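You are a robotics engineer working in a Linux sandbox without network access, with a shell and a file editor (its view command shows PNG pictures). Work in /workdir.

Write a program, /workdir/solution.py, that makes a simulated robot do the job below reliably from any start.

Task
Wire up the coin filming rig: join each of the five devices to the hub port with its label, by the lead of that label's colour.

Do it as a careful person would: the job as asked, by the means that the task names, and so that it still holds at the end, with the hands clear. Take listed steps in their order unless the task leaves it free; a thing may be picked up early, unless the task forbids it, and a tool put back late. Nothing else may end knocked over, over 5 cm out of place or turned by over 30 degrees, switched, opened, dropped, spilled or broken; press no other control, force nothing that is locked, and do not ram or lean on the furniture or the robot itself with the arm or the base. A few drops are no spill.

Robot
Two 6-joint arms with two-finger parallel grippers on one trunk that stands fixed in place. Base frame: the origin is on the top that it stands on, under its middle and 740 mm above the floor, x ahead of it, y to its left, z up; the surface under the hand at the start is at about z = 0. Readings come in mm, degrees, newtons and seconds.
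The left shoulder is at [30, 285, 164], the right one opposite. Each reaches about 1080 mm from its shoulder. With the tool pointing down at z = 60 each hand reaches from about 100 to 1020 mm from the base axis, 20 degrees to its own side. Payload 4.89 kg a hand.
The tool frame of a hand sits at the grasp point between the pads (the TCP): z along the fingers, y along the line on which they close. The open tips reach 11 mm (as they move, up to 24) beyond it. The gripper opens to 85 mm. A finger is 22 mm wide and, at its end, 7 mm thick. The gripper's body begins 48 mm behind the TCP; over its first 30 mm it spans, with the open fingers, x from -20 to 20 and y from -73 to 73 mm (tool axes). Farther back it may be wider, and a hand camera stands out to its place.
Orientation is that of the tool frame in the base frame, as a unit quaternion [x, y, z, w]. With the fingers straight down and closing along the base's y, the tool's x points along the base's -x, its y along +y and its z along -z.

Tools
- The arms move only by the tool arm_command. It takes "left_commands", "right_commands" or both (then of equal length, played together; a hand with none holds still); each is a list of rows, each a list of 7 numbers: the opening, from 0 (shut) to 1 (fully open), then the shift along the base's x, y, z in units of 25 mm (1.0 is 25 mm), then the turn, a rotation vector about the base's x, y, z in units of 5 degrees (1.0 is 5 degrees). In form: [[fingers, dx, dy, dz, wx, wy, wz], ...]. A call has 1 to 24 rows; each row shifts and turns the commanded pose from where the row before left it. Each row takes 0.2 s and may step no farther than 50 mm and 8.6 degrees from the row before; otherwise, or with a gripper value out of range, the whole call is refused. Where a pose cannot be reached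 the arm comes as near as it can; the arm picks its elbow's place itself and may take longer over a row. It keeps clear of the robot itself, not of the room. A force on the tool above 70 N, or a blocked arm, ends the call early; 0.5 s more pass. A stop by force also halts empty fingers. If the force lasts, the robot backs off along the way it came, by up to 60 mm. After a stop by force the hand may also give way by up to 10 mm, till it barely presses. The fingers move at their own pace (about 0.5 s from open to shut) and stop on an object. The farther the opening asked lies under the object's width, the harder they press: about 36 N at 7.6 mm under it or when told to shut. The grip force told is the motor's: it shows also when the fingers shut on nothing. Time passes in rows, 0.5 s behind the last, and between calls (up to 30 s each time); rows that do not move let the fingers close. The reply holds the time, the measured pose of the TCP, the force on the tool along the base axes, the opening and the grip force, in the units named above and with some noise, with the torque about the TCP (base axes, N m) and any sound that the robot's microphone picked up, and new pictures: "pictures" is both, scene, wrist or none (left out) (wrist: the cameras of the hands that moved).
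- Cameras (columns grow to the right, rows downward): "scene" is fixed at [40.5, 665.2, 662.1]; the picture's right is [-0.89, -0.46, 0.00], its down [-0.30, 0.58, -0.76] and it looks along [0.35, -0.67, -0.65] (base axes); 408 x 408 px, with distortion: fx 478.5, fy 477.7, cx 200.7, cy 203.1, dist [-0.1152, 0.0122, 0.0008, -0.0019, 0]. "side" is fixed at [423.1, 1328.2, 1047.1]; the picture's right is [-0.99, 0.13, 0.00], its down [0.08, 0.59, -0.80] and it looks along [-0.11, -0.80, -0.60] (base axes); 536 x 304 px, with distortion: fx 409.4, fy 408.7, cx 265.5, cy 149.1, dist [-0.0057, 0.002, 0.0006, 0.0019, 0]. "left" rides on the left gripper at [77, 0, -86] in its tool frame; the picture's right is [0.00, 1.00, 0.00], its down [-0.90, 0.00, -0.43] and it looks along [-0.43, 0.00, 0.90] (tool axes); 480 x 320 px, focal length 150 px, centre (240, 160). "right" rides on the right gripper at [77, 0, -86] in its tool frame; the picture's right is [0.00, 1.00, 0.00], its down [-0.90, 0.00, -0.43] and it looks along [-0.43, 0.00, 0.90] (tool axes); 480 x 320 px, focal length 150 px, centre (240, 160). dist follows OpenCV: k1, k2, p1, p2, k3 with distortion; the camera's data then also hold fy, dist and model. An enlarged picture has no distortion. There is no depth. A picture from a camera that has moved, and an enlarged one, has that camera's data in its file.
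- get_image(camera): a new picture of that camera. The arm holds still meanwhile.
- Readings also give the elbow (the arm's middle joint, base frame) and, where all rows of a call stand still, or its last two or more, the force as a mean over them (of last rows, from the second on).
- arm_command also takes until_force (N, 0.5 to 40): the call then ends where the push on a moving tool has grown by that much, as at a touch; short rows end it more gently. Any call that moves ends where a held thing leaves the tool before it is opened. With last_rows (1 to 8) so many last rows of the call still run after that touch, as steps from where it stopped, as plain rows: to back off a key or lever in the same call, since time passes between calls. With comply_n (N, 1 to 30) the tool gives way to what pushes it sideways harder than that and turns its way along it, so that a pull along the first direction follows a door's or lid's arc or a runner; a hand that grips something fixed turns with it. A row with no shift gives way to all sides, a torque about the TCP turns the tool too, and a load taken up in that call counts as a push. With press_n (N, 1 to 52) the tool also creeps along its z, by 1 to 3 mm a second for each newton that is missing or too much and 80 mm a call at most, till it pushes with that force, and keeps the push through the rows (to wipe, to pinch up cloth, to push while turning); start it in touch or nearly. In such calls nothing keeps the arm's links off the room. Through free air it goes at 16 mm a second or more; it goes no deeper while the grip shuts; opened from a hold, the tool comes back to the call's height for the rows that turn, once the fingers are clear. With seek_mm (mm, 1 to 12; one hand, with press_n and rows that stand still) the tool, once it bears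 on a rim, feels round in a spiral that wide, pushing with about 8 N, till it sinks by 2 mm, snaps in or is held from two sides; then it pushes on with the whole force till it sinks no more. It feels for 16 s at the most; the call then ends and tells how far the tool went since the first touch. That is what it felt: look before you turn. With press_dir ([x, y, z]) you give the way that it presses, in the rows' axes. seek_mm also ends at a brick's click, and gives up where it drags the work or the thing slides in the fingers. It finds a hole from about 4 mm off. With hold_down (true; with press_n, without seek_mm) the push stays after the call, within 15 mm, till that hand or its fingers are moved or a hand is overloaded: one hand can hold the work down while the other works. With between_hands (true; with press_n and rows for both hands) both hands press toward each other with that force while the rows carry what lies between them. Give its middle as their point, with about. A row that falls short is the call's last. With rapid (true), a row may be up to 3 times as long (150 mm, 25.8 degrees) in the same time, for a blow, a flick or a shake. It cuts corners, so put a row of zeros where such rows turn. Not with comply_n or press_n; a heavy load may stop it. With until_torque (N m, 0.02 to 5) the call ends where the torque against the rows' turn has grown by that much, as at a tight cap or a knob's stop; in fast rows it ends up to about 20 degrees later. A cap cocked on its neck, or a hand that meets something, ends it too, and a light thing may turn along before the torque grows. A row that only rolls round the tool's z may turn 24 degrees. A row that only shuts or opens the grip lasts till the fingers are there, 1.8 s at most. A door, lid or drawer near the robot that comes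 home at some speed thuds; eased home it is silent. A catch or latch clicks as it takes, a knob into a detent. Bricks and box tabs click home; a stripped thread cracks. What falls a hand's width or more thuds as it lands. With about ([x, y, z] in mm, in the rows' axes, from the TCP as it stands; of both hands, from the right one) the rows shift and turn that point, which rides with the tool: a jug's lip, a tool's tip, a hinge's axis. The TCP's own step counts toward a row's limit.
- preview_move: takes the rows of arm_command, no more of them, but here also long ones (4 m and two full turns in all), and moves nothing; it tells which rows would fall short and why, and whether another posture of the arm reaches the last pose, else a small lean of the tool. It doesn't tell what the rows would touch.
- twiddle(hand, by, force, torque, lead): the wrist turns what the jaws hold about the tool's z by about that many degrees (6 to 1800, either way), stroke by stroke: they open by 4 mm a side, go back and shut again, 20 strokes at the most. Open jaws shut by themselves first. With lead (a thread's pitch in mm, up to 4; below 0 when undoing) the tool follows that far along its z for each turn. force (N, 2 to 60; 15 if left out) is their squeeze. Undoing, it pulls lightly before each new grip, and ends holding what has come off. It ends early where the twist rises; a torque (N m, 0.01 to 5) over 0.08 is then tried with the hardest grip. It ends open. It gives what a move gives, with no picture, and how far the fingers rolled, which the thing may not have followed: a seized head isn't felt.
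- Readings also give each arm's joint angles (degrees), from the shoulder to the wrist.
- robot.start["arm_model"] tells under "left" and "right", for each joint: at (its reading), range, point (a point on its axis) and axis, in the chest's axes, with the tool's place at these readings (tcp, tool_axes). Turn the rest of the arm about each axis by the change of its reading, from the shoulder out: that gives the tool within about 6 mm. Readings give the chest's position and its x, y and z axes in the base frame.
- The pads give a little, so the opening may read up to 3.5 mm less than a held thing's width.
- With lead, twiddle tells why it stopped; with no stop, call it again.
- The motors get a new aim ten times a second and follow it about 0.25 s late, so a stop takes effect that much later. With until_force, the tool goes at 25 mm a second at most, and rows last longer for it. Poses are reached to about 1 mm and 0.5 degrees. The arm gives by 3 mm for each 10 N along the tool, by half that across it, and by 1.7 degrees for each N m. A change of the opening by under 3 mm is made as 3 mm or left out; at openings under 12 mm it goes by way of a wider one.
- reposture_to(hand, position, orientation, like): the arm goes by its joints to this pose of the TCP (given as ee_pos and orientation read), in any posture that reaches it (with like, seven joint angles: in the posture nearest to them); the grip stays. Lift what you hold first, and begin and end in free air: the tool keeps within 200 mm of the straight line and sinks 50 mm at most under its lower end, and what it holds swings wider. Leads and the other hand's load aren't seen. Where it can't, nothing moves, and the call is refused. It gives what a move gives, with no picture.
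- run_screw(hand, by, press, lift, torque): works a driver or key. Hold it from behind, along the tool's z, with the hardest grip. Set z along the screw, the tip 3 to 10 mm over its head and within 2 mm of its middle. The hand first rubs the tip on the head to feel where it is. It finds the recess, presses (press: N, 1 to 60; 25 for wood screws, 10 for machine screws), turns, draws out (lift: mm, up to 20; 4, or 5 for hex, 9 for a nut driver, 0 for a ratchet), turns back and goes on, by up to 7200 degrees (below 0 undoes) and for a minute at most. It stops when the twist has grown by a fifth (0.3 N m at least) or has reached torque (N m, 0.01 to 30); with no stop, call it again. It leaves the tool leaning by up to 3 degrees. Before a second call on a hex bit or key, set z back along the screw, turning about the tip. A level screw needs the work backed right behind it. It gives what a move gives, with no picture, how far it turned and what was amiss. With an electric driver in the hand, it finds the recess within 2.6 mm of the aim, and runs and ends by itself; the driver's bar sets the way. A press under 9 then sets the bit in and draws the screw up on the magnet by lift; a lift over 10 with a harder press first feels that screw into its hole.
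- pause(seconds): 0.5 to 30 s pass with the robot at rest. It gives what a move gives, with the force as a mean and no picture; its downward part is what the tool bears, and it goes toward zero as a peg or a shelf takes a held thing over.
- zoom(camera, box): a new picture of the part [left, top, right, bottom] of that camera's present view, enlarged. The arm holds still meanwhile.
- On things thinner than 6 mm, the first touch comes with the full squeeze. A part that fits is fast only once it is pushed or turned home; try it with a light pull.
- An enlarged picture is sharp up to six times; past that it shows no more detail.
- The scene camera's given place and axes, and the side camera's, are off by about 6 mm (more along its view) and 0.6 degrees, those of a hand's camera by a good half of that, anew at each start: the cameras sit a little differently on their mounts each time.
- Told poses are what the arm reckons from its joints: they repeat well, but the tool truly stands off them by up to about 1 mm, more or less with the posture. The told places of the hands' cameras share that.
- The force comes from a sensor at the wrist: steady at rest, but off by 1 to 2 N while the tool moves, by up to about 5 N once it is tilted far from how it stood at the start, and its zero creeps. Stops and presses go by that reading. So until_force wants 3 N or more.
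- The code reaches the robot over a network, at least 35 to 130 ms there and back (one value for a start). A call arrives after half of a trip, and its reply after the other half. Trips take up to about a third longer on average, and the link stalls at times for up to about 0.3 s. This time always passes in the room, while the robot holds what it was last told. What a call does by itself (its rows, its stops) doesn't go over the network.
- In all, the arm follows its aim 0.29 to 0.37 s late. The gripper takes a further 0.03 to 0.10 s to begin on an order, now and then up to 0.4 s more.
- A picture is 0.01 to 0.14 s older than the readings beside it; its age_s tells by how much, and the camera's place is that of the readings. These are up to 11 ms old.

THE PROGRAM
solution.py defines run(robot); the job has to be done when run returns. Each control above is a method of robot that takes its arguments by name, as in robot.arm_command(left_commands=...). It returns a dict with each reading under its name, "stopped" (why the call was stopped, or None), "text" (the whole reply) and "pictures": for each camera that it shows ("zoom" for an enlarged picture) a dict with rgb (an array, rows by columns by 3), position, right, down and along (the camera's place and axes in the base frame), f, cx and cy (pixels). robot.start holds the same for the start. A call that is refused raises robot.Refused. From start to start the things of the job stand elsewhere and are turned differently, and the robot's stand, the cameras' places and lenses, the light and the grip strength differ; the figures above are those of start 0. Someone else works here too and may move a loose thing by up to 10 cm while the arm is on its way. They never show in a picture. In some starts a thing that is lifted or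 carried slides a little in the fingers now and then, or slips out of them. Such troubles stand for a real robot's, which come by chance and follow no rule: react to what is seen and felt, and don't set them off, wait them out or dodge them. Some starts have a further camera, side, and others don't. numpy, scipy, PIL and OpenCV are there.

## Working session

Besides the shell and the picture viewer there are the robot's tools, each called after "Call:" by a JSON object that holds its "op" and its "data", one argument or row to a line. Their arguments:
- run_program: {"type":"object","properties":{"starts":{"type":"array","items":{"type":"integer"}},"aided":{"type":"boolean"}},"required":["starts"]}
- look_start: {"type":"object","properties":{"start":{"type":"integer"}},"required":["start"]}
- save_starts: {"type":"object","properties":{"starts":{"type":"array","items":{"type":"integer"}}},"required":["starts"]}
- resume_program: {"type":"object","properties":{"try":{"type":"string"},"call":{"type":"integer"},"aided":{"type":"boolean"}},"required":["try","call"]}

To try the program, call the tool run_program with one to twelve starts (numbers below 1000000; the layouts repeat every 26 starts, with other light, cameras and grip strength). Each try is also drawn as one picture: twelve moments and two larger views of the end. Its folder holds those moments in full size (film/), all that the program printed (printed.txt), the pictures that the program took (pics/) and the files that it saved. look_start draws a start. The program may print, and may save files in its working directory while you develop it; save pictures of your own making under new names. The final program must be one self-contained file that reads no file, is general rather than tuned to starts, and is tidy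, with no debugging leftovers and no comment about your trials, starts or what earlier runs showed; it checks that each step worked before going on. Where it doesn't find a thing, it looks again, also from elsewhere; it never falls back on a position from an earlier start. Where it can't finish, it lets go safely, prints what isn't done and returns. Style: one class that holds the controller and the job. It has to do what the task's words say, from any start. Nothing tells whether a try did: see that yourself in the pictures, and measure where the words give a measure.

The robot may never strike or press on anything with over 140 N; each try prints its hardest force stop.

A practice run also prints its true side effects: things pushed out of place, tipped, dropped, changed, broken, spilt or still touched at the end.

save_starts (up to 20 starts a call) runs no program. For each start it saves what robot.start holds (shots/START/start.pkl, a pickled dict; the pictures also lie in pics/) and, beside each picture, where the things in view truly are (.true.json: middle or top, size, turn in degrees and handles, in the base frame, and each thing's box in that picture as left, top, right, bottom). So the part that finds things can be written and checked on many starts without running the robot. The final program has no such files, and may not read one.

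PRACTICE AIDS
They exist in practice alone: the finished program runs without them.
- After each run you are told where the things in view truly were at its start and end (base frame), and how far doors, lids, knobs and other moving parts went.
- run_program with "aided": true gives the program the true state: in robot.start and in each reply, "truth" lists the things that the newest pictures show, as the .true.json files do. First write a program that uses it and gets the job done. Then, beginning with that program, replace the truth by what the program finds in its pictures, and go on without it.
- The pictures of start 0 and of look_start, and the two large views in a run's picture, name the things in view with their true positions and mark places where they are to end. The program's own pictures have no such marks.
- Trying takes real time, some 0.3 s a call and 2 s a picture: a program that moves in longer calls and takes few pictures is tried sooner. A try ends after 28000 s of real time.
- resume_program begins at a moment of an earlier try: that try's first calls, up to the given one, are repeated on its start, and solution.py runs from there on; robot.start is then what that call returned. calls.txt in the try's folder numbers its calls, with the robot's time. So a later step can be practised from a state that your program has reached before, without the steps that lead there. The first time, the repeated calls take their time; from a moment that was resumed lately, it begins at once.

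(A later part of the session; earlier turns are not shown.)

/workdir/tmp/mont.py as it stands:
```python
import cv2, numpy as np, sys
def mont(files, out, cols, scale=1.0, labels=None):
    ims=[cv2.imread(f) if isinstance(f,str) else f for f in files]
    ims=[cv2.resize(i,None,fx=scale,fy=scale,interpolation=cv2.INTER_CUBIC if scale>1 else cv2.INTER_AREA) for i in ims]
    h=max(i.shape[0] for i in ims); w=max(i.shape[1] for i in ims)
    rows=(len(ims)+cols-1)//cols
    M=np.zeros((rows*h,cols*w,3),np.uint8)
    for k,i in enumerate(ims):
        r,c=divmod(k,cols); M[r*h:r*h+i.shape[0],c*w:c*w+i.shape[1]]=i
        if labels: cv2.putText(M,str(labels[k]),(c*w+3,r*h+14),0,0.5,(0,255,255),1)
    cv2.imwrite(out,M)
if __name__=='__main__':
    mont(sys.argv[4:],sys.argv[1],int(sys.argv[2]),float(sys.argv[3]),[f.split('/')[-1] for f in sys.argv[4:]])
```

```bash
cd /workdir; ls -R runs/004_start0 | head -70; cat runs/004_start0/calls.txt; grep -v "^\[{" runs/004_start0/printed.txt | cut -c1-400 | head -70
```

```text
runs/004_start0:
calls.txt
film
film.png
pics
printed.txt
solution.py

runs/004_start0/film:
00_0s.png
01_0s.png
02_6s.png
03_6s.png
04_6s.png
05_12s.png
06_12s.png
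07_17s.png
08_17s.png
09_17s.png
10_18s.png
11_18s.png

runs/004_start0/pics:
000_left.json
000_left.png
000_right.json
000_right.png
000_scene.json
000_scene.png
000_side.json
000_side.png
003_left.json
003_left.png
004_right.json
004_right.png
006_left.json
006_left.png
007_zoom.json
007_zoom.png
008_left.json
008_left.png
009_zoom.json
009_zoom.png
010_left.json
010_left.png
011_zoom.json
011_zoom.png
012_left.json
012_left.png
014_zoom.json
014_zoom.png
016_right.json
016_right.png
017_zoom.json
017_zoom.png
018_right.json
018_right.png
020_zoom.json
020_zoom.png
1 1.9 s arm_command
2 3.6 s arm_command
3 4.7 s arm_command
4 6.0 s arm_command
5 7.7 s arm_command
6 7.8 s zoom
7 9.1 s arm_command
8 9.2 s zoom
9 10.5 s arm_command
10 10.5 s zoom
11 11.8 s arm_command
12 11.9 s zoom
13 14.2 s arm_command
14 15.9 s arm_command
15 16.0 s zoom
16 17.5 s arm_command
17 17.5 s zoom
/workdir/runs/004_start0 ['.link', 'solution.py', 'printed.txt', 'pics']
move left [300, 250, 340] [299.9, 250.2, 339.6] None 1.9 1.59
move right [300, -250, 340] [299.7, -250.1, 340.2] None 3.6 1.34
move left [300, 250, 250] [299.5, 250.2, 250.6] None 4.7 1.56
clock: 4.7
left_ee_pos: [299.5, 250.2, 250.6]
left_orientation: [0.0, 1.0, 0.0, -0.002]
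left_wrist_force: [0.0, 0.1, 0.4]
left_moment: [-0.01, -0.01, 0.01]
left_opening: 85.1
left_finger_force: 0.0
left_joint angles: [8.2, -32.6, 0.0, 126.8, 94.1, 90.0, 8.1]
left_elbow: [-167.8, 446.0, 522.1]
right_ee_pos: [299.7, -250.1, 340.2]
right_orientation: [0.0, 1.0, 0.0, 0.0]
right_wrist_force: [-0.1, -0.3, 0.2]
right_moment: [0.04, -0.02, -0.01]
right_opening: 85.1
right_finger_force: 0.1
right_joint angles: [8.1, -32.2, 0.0, 113.6, 81.5, 90.0, 8.2]
right_elbow: [-165.0, -445.0, 523.9]
left joints allow a turn about the tool's z of: [180.0, -160.0]
chest position: [-0.2, 0.0, 164.1]
chest axes: [[1.0, 0.0, 0.0], [0.0, 1.0, 0.0], [0.0, 0.0, 1.0]]
move right [300, -250, 250] [300.8, -250.1, 250.3] None 6.0 1.82
move left [340, 320, 60] [340.5, 320.0, 60.3] None 7.7 2.17
0.5226736068725586 3.20 times; it has an f, cx and cy of its own {'position': array([263.7, 320.6, 146.8]), 'right': array([0.0026, 1.    , 0.0019]), 'down': array([ 0.9018, -0.0032,  0.4321]), 'along': array([ 4.321e-01,  5.000e-04, -9.018e-01]), 'f': 480.8, 'cx': 240.0, 'cy': 64.0, 'age_s': 0.036, 'rgb': (320, 480, 3)}
move left [340, 220, 60] [339.3, 220.1, 59.2] None 9.1 1.61
0.4920380115509033 3.20 times; it has an f, cx and cy of its own {'position': array([262.1, 220.8, 145.4]), 'right': array([2.1e-03, 1.0e+00, 7.0e-04]), 'down': array([ 0.8991, -0.0023,  0.4377]), 'along': array([ 4.377e-01, -2.000e-04, -8.991e-01]), 'f': 480.8, 'cx': 240.0, 'cy': 64.0, 'age_s': 0.043, 'rgb': (320, 480, 3)}
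move left [340, 120, 60] [340.2, 119.9, 60.8] None 10.5 1.56
0.6834263801574707 3.20 times; it has an f, cx and cy of its own {'position': array([263.5, 120.5, 147.6]), 'right': array([ 0.0014,  1.    , -0.0033]), 'down': array([9.024e-01, 2.000e-04, 4.309e-01]), 'along': array([ 0.4309, -0.0036, -0.9024]), 'f': 480.8, 'cx': 240.0, 'cy': 64.0, 'age_s': 0.04, 'rgb': (320, 480, 3)}
move left [340, 0, 60] [340.0, -0.4, 59.5] None 11.8 1.8
0.7920732498168945 2.00 times; it has an f, cx and cy of its own {'position': array([263.1,   0.3, 146.3]), 'right': array([ 0.0016,  1.    , -0.0028]), 'down': array([ 9.024e-01, -3.000e-04,  4.309e-01]), 'along': array([ 0.4309, -0.0033, -0.9024]), 'f': 300.5, 'cx': 240.0, 'cy': 100.0, 'age_s': 0.014, 'rgb': (320, 480, 3)}
move left [300, 300, 200] [299.7, 299.5, 200.4] None 14.2 1.94
move right [340, -230, 60] [339.7, -230.5, 60.0] None 15.9 1.93
0.5567755699157715 3.20 times; it has an f, cx and cy of its own {'position': array([ 262. , -229.6,  146.5]), 'right': array([2.e-03, 1.e+00, 2.e-04]), 'down': array([ 0.9028, -0.0019,  0.43  ]), 'along': array([ 4.300e-01, -6.000e-04, -9.028e-01]), 'f': 480.8, 'cx': 240.0, 'cy': 64.0, 'age_s': 0.042, 'rgb': (320, 480, 3)}
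move right [340, -370, 60] [339.5, -369.2, 59.3] None 17.5 1.83
0.6199593544006348 3.20 times; it has an f, cx and cy of its own {'position': array([ 262. , -368.9,  145.8]), 'right': array([0.0019, 1.    , 0.0031]), 'down': array([ 0.9019, -0.003 ,  0.4321]), 'along': array([ 0.4321,  0.002 , -0.9019]), 'f': 480.8, 'cx': 240.0, 'cy': 64.0, 'age_s': 0.016, 'rgb': (320, 480, 3)}
```

View /workdir/runs/004_start0/film.png

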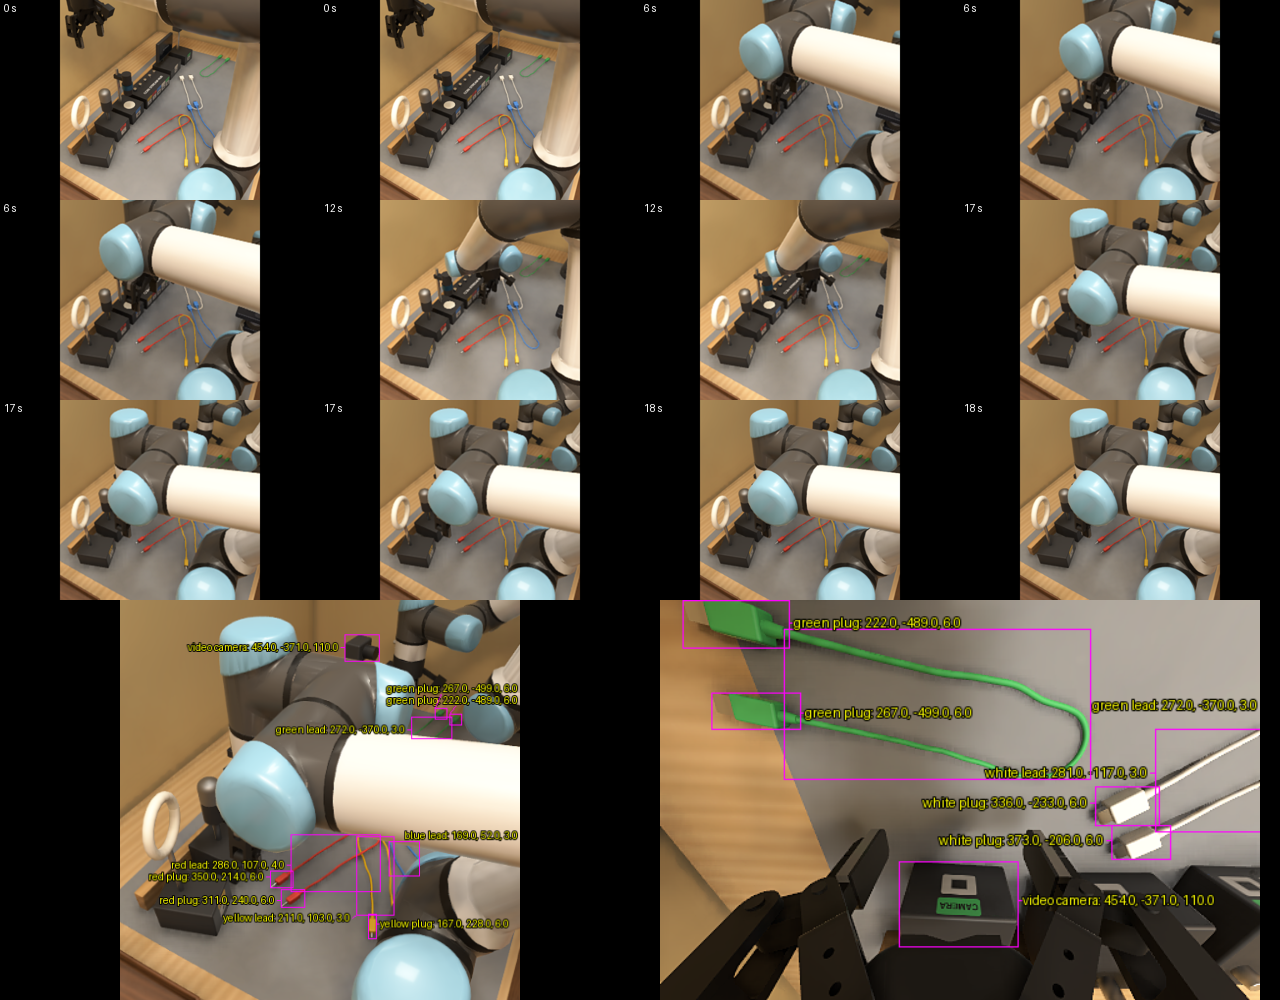

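```bash
cd /workdir; P=runs/004_start0/pics; python3 tmp/mont.py tmp/m1.png 3 1.15 $P/003_left.png $P/004_right.png $P/006_left.png $P/007_zoom.png $P/009_zoom.png $P/011_zoom.png $P/012_left.png $P/014_zoom.png $P/017_zoom.png $P/020_zoom.png $P/008_left.png $P/016_right.png
```

```text
(no output)
```

View /workdir/tmp/m1.png

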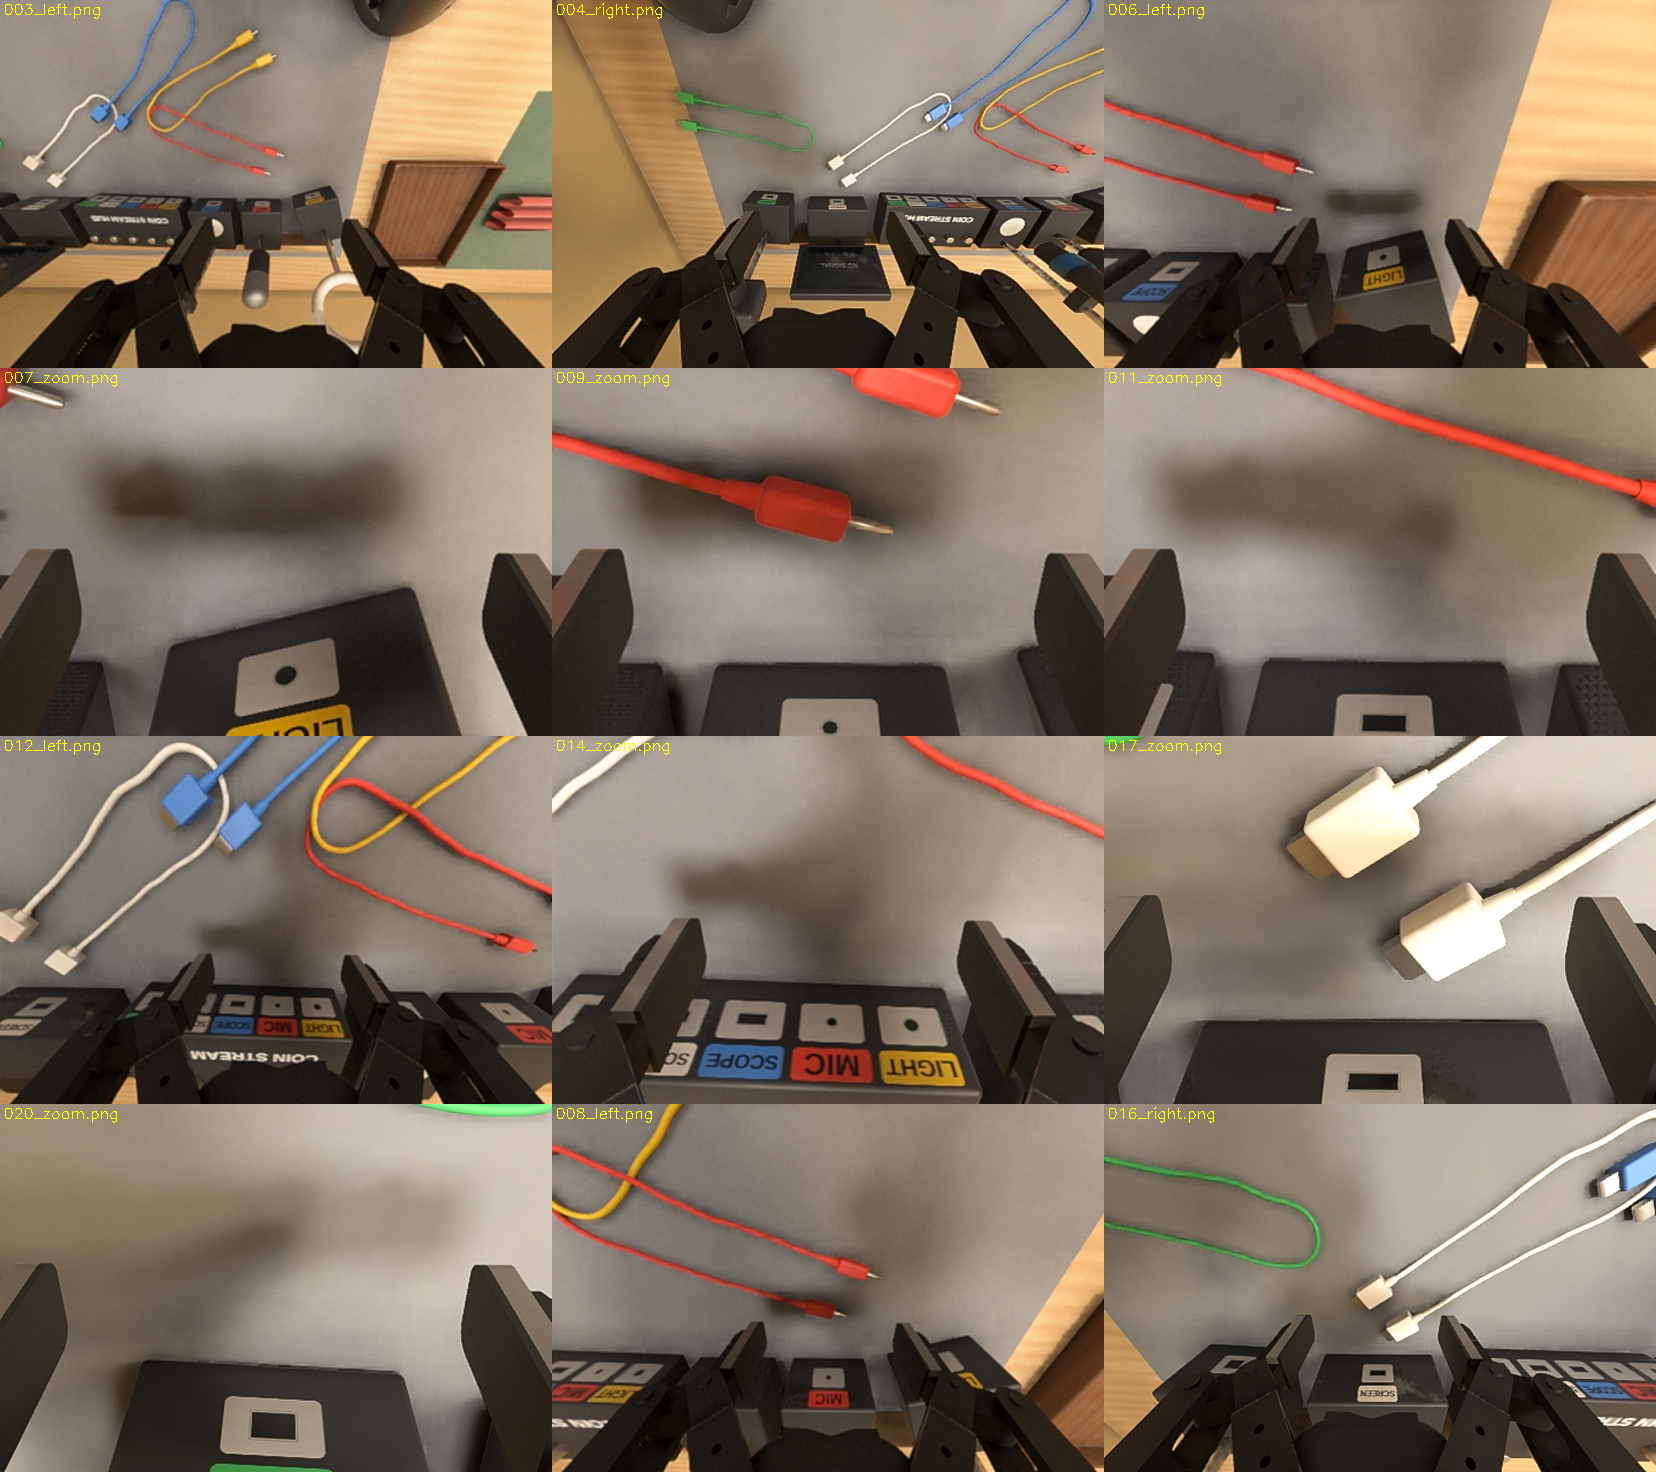

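```bash
cd /workdir; cat > tmp/base.py <<'E'
import numpy as np, pickle, time, os
from scipy.spatial.transform import Rotation as Rot
DOWN=Rot.from_quat([0,1,0,0])
def ori(yaw=0,tilt=0):
    return Rot.from_euler('z',yaw,degrees=True)*Rot.from_euler('y',-tilt,degrees=True)*DOWN
class B:
    def __init__(s,robot):
        s.robot=robot; s.r=robot.start
    def move(s,h,p,R=DOWN,g=1.0,pic='none',step=45,**kw):
        r=s.r
        p0=np.array(r[h+'_ee_pos']); R0=Rot.from_quat(r[h+'_orientation'])
        d=np.array(p,float)-p0; w=np.degrees((R*R0.inv()).as_rotvec())
        n=int(max(1,np.ceil(np.linalg.norm(d)/step),np.ceil(np.linalg.norm(w)/8)))
        rows=[[g,*(d/n/25),*(w/n/5)]]*n
        r=s.robot.arm_command(**{h+'_commands':rows},pictures=pic,**kw)
        s.r=r
        print('move',h,np.round(p,1),r[h+'_ee_pos'],r[h+'_orientation'],r[h+'_wrist_force'],r[h+'_opening'],r[h+'_finger_force'],r['stopped'],r['clock'])
        return r
    def proj(s,c,p):
        d=np.array(p,float)-c['position']; z=d@c['along']
        return np.array([c['cx']+c['f']*(d@c['right'])/z,c['cy']+c['f']*(d@c['down'])/z])
    def zoomat(s,h,p,k=6):
        c=s.r['pictures'][h]; u,v=s.proj(c,p); H,W=c['rgb'].shape[:2]; w,hh=W/2/k,H/2/k
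        u=np.clip(u,w,W-w); v=np.clip(v,hh,H-hh)
        return s.robot.zoom(camera=h,box=[int(u-w),int(v-hh),int(u-w)+int(2*w),int(v-hh)+int(2*hh)])['pictures']['zoom']
E
cat tmp/base.py > solution.py; cat >> solution.py <<'E'
def run(robot):
    b=B(robot)
    b.move('left',[300,300,340]); b.move('right',[300,-300,340])
    b.move('left',[300,300,150],pic='both')
    b.zoomat('side',[280,300,220],4); b.zoomat('scene',[280,300,220],2)
    b.move('left',[350,0,80],ori(0,45),pic='both')
    b.zoomat('left',[415,0,30],2.2)
    for y in (-64,-32,0,32,64): b.zoomat('left',[415,y,30],6)
    b.zoomat('side',[280,0,120],4)
    b.move('left',[330,220,120],ori(0,0))
    # plug fronts
    def front(h,c,yaw):
        a=np.radians(yaw+90); d=np.array([np.cos(a),np.sin(a),0])
        y=((yaw-90+180)%360)-180
        p=np.array(c)+d*10; p[2]=70
        b.move(h,[p[0],p[1],150],ori(y,0))
        b.move(h,p,ori(y,35),pic='wrist')
        b.zoomat(h,np.array(c)+d*10,6)
        b.move(h,[p[0],p[1],150],ori(y,0))
    front('left',[311,240,6],-19)
    front('left',[167,228,6],22)
    b.move('left',[300,300,200])
    front('right',[258,-26,6],-140)
    front('right',[267,-499,6],168)
    b.move('right',[300,-300,200])
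    b.move('right',[350,-230,80],ori(0,45),pic='both')
    b.zoomat('right',[415,-230,30],6)
    b.zoomat('right',[410,-368,30],6)
    b.zoomat('right',[345,-245,6],6)
E
```

```text
(no output)
```

Call:
{"op": "run_program", "data": {
  "starts": [0]
}}

```text
start 0: the program crashed; ended at 5 s after 3 calls; force stops 0; side effects: none; picture: runs/005_start0/film.png
truly, at the start (base frame, mm): yellow lead middle [211.0, 103.0, 3.0]; yellow plug middle [140.0, 200.0, 6.0], turned 26.0 degrees; yellow plug middle [167.0, 228.0, 6.0], turned 22.0 degrees; red lead middle [286.0, 107.0, 4.0]; red plug middle [311.0, 240.0, 6.0], turned -19.0 degrees; red plug middle [350.0, 214.0, 6.0], turned -16.0 degrees; blue lead middle [169.0, 52.0, 3.0]; blue plug middle [244.0, -59.0, 6.0], turned -145.0 degrees; blue plug middle [258.0, -26.0, 6.0], turned -140.0 degrees; white lead middle [281.0, -117.0, 3.0]; white plug middle [336.0, -233.0, 6.0], turned -144.0 degrees; white plug middle [373.0, -206.0, 6.0], turned -144.0 degrees; green lead middle [272.0, -370.0, 3.0]; green plug middle [222.0, -489.0, 6.0], turned 168.0 degrees; green plug middle [267.0, -499.0, 6.0], turned 168.0 degrees; preview monitor middle [465.0, -230.0, 91.0], turned -90.0 degrees
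truly, at the end (base frame, mm): yellow lead middle [211.0, 103.0, 3.0]; yellow plug middle [140.0, 200.0, 6.0], turned 26.0 degrees; yellow plug middle [167.0, 228.0, 6.0], turned 22.0 degrees; red lead middle [286.0, 107.0, 4.0]; red plug middle [311.0, 240.0, 6.0], turned -19.0 degrees; red plug middle [350.0, 214.0, 6.0], turned -16.0 degrees; blue lead middle [169.0, 52.0, 3.0]; blue plug middle [244.0, -59.0, 6.0], turned -145.0 degrees; blue plug middle [258.0, -26.0, 6.0], turned -140.0 degrees; white lead middle [281.0, -117.0, 3.0]; white plug middle [336.0, -233.0, 6.0], turned -144.0 degrees; white plug middle [373.0, -206.0, 6.0], turned -144.0 degrees; green lead middle [272.0, -370.0, 3.0]; green plug middle [222.0, -489.0, 6.0], turned 168.0 degrees; green plug middle [267.0, -499.0, 6.0], turned 168.0 degrees; ring light middle [442.0, 338.0, 126.0], turned -71.0 degrees
move left [300 300 340] [299.6, 299.2, 339.9] [0.0, 1.0, -0.002, 0.002] [0.5, -0.3, -0.2] 85.1 0.2 None 1.9
move right [ 300 -300  340] [299.2, -300.0, 339.8] [0.0, 1.0, 0.001, 0.003] [0.1, -0.2, 0.0] 85.1 0.0 None 3.6
move left [300 300 150] [300.6, 300.2, 150.8] [0.0, 1.0, 0.0, -0.002] [0.2, -0.1, 0.6] 85.1 0.0 None 5.3
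Traceback (most recent call last):
  File "solution.py", line 30, in run
    b.zoomat('side',[280,300,220],4); b.zoomat('scene',[280,300,220],2)
    ~~~~~~~~^^^^^^^^^^^^^^^^^^^^^^^^
  File "solution.py", line 23, in zoomat
    c=s.r['pictures'][h]; u,v=s.proj(c,p); H,W=c['rgb'].shape[:2]; w,hh=W/2/k,H/2/k
      ~~~~~~~~~~~~~~~^^^
KeyError: 'side'
```

```bash
cd /workdir; sed -i "s/c=s.r\['pictures'\]\[h\]; u,v/c=s.r['pictures'].get(h) or s.robot.start['pictures'][h]; u,v/" solution.py tmp/base.py
```

```text
(no output)
```

Call:
{"op": "run_program", "data": {
  "starts": [0],
  "aided": true
}}

```text
start 0: the program ran to its end; ended at 42 s after 36 calls; force stops 0; side effects: none; picture: runs/006_start0/film.png
truly, at the start (base frame, mm): yellow lead middle [211.0, 103.0, 3.0]; yellow plug middle [140.0, 200.0, 6.0], turned 26.0 degrees; yellow plug middle [167.0, 228.0, 6.0], turned 22.0 degrees; red lead middle [286.0, 107.0, 4.0]; red plug middle [311.0, 240.0, 6.0], turned -19.0 degrees; red plug middle [350.0, 214.0, 6.0], turned -16.0 degrees; blue lead middle [169.0, 52.0, 3.0]; blue plug middle [244.0, -59.0, 6.0], turned -145.0 degrees; blue plug middle [258.0, -26.0, 6.0], turned -140.0 degrees; white lead middle [281.0, -117.0, 3.0]; white plug middle [336.0, -233.0, 6.0], turned -144.0 degrees; white plug middle [373.0, -206.0, 6.0], turned -144.0 degrees; green lead middle [272.0, -370.0, 3.0]; green plug middle [222.0, -489.0, 6.0], turned 168.0 degrees; green plug middle [267.0, -499.0, 6.0], turned 168.0 degrees; preview monitor middle [465.0, -230.0, 91.0], turned -90.0 degrees
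truly, at the end (base frame, mm): yellow lead middle [211.0, 103.0, 3.0]; yellow plug middle [140.0, 200.0, 6.0], turned 26.0 degrees; yellow plug middle [167.0, 228.0, 6.0], turned 22.0 degrees; red lead middle [286.0, 107.0, 4.0]; red plug middle [311.0, 240.0, 6.0], turned -19.0 degrees; red plug middle [350.0, 214.0, 6.0], turned -16.0 degrees; blue lead middle [169.0, 52.0, 3.0]; blue plug middle [244.0, -59.0, 6.0], turned -145.0 degrees; blue plug middle [258.0, -26.0, 6.0], turned -140.0 degrees; white lead middle [281.0, -117.0, 3.0]; white plug middle [336.0, -233.0, 6.0], turned -144.0 degrees; white plug middle [373.0, -206.0, 6.0], turned -144.0 degrees; green lead middle [272.0, -370.0, 3.0]; green plug middle [222.0, -489.0, 6.0], turned 168.0 degrees; green plug middle [267.0, -499.0, 6.0], turned 168.0 degrees; preview monitor middle [465.0, -230.0, 91.0], turned -90.0 degrees
move left [300 300 340] [299.6, 299.2, 339.9] [0.0, 1.0, -0.002, 0.002] [0.5, -0.3, -0.2] 85.1 0.2 None 1.9
move right [ 300 -300  340] [299.2, -300.0, 339.8] [0.0, 1.0, 0.001, 0.003] [0.1, -0.2, 0.0] 85.1 0.0 None 3.6
move left [300 300 150] [300.6, 300.2, 150.8] [0.0, 1.0, 0.0, -0.002] [0.2, -0.1, 0.6] 85.1 0.0 None 5.3
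move left [350   0  80] [349.3, -0.0, 79.6] [0.0, 0.922, 0.0, 0.387] [-0.7, -0.1, 0.5] 85.1 0.0 None 7.8
move left [330 220 120] [331.0, 219.8, 120.2] [0.001, 1.0, -0.004, 0.001] [0.0, -0.5, 0.2] 85.1 0.0 None 10.1
move left [314.3 249.5 150. ] [313.8, 250.2, 149.4] [0.814, 0.581, 0.003, 0.003] [0.1, -0.2, 0.1] 85.1 0.0 None 13.6
move left [314.3 249.5  70. ] [314.6, 249.1, 70.4] [0.778, 0.552, -0.245, 0.175] [0.7, 0.3, 0.5] 85.1 0.1 None 15.3
move left [314.3 249.5 150. ] [313.9, 249.6, 149.5] [0.813, 0.583, 0.004, -0.001] [-0.2, 0.1, 0.2] 85.1 0.1 None 17.1
move left [163.3 237.3 150. ] [163.6, 236.9, 150.0] [0.56, 0.828, -0.004, 0.003] [0.2, -0.2, 0.0] 85.1 0.0 None 19.0
move left [163.3 237.3  70. ] [163.6, 236.8, 138.2] [0.56, 0.827, -0.024, 0.038] [0.0, -0.2, 0.3] 85.1 0.2 None 19.9
move left [163.3 237.3 150. ] [163.4, 237.3, 150.0] [0.557, 0.831, -0.004, 0.001] [0.1, -0.2, -0.1] 85.1 0.1 None 20.9
move left [300 300 200] [299.8, 300.9, 200.4] [0.001, 1.0, -0.002, -0.001] [0.2, -0.3, 0.1] 85.1 0.1 None 23.4
move right [264.4 -33.7 150. ] [264.4, -33.0, 149.7] [0.906, -0.424, 0.0, 0.001] [0.3, -0.3, 0.1] 85.1 0.1 None 27.5
move right [264.4 -33.7  70. ] [264.1, -34.1, 70.3] [0.865, -0.401, -0.272, -0.129] [-0.9, 0.2, 0.2] 85.1 0.0 None 29.2
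move right [264.4 -33.7 150. ] [264.8, -33.8, 149.8] [0.906, -0.423, 0.001, 0.001] [0.0, -0.4, 0.0] 85.1 0.0 None 31.1
move right [ 264.9 -508.8  150. ] [264.9, -508.2, 149.9] [-0.629, 0.777, 0.0, 0.001] [0.0, -0.1, 0.2] 85.1 0.0 None 34.0
move right [ 264.9 -508.8   70. ] [264.3, -499.0, 100.7] [-0.626, 0.759, 0.11, 0.14] [-1.1, -1.1, -0.2] 85.1 0.0 stopped in row 5 (right hand): the arm was blocked (hand on something outside); the commanded pose is now the measured one 36.4
move right [ 264.9 -508.8  150. ] [265.5, -508.7, 149.9] [-0.629, 0.778, 0.0, -0.001] [0.0, -0.3, 0.4] 85.1 0.1 None 37.7
move right [ 300 -300  200] [299.7, -299.6, 199.4] [-0.001, 1.0, -0.001, -0.002] [-0.3, -0.5, 0.1] 85.1 0.0 None 40.5
move right [ 350 -230   80] [332.5, -254.9, 122.6] [0.001, 0.968, -0.001, 0.252] [-0.3, -0.7, -0.9] 85.1 0.0 None 42.0
```

```bash
cd /workdir; P=runs/006_start0/pics; python3 tmp/mont.py tmp/m1.png 4 0.85 $(ls $P/*.png | grep -v 000_)
```

```text
(no output)
```

View /workdir/tmp/m1.png

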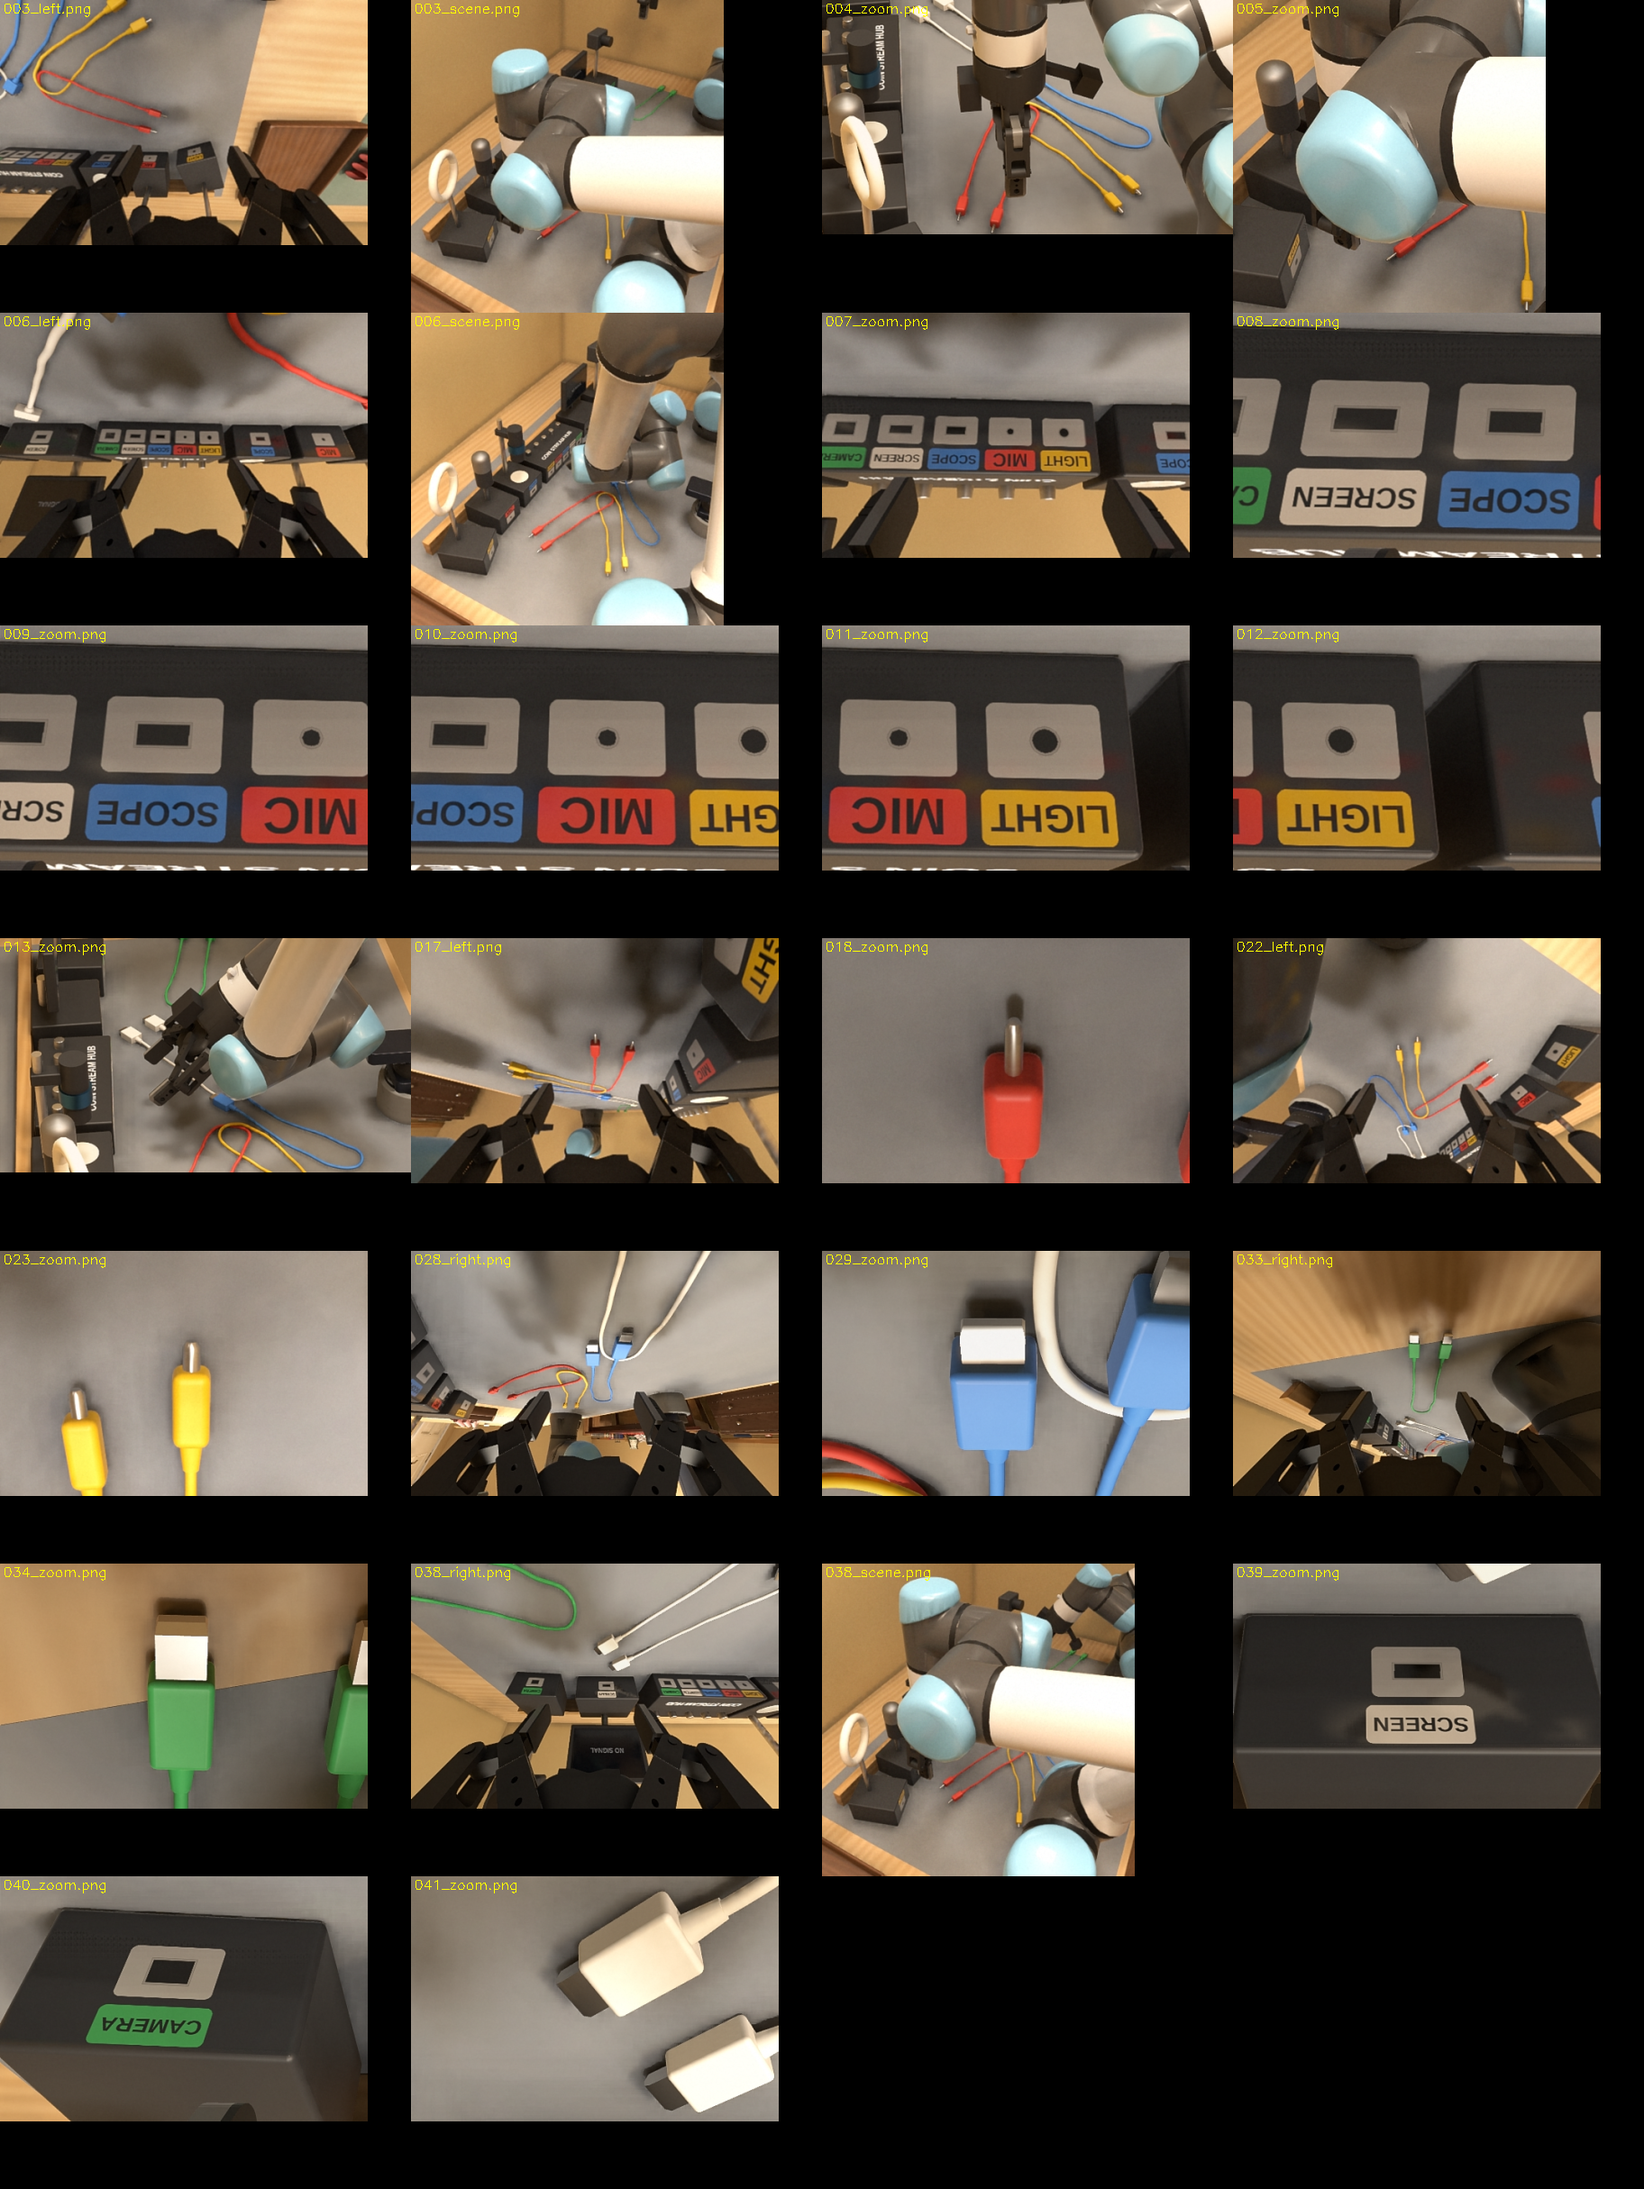

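```bash
cd /workdir; cat > tmp/geo.py <<'E'
import cv2, json, numpy as np
def load(path):
    c=json.load(open(path[:-4]+'.json')) if path.endswith('.png') else None
    for k in('position','right','down','along'): c[k]=np.array(c[k],float)
    c['rgb']=cv2.imread(path)[:,:,::-1].copy()
    return c
def proj(c,P):
    d=np.asarray(P,float)-c['position']; z=d@c['along']
    return np.stack([c['cx']+c['f']*(d@c['right'])/z,c['cy']+c['f']*(d@c['down'])/z],-1)
def rect(c,o,a,b,ra,rb,s,grid=5):
    A,Bv=np.meshgrid(np.arange(ra[0],ra[1],1/s),np.arange(rb[0],rb[1],1/s))
    P=np.array(o,float)+A[...,None]*np.array(a,float)+Bv[...,None]*np.array(b,float)
    uv=(proj(c,P)-0.5).astype(np.float32)
    im=cv2.remap(c['rgb'][:,:,::-1].copy(),uv[...,0],uv[...,1],cv2.INTER_CUBIC)
    if grid:
        for x in np.arange(np.ceil(ra[0]/grid)*grid,ra[1],grid):
            u=int((x-ra[0])*s); cv2.line(im,(u,0),(u,8),(0,255,255)); cv2.putText(im,'%g'%x,(u+1,18),0,0.35,(0,255,255))
        for x in np.arange(np.ceil(rb[0]/grid)*grid,rb[1],grid):
            u=int((x-rb[0])*s); cv2.line(im,(0,u),(8,u),(0,255,255)); cv2.putText(im,'%g'%x,(10,u+3),0,0.35,(0,255,255))
    return im
E
python3 -c "
import sys; sys.path.insert(0,'tmp')
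from geo import *; from mont import mont
P='runs/006_start0/pics/'; Q='runs/004_start0/pics/'
ims=[rect(load(f),[415,0,0],[0,-1,0],[0,0,-1],(-70,125),(-65,5),7,10) for f in (P+'007_zoom.png',P+'010_zoom.png',Q+'014_zoom.png')]
mont(ims,'tmp/m1.png',1)
mont([P+'004_zoom.png'],'tmp/m2.png',1,2.0)
"
```

```text
(no output)
```

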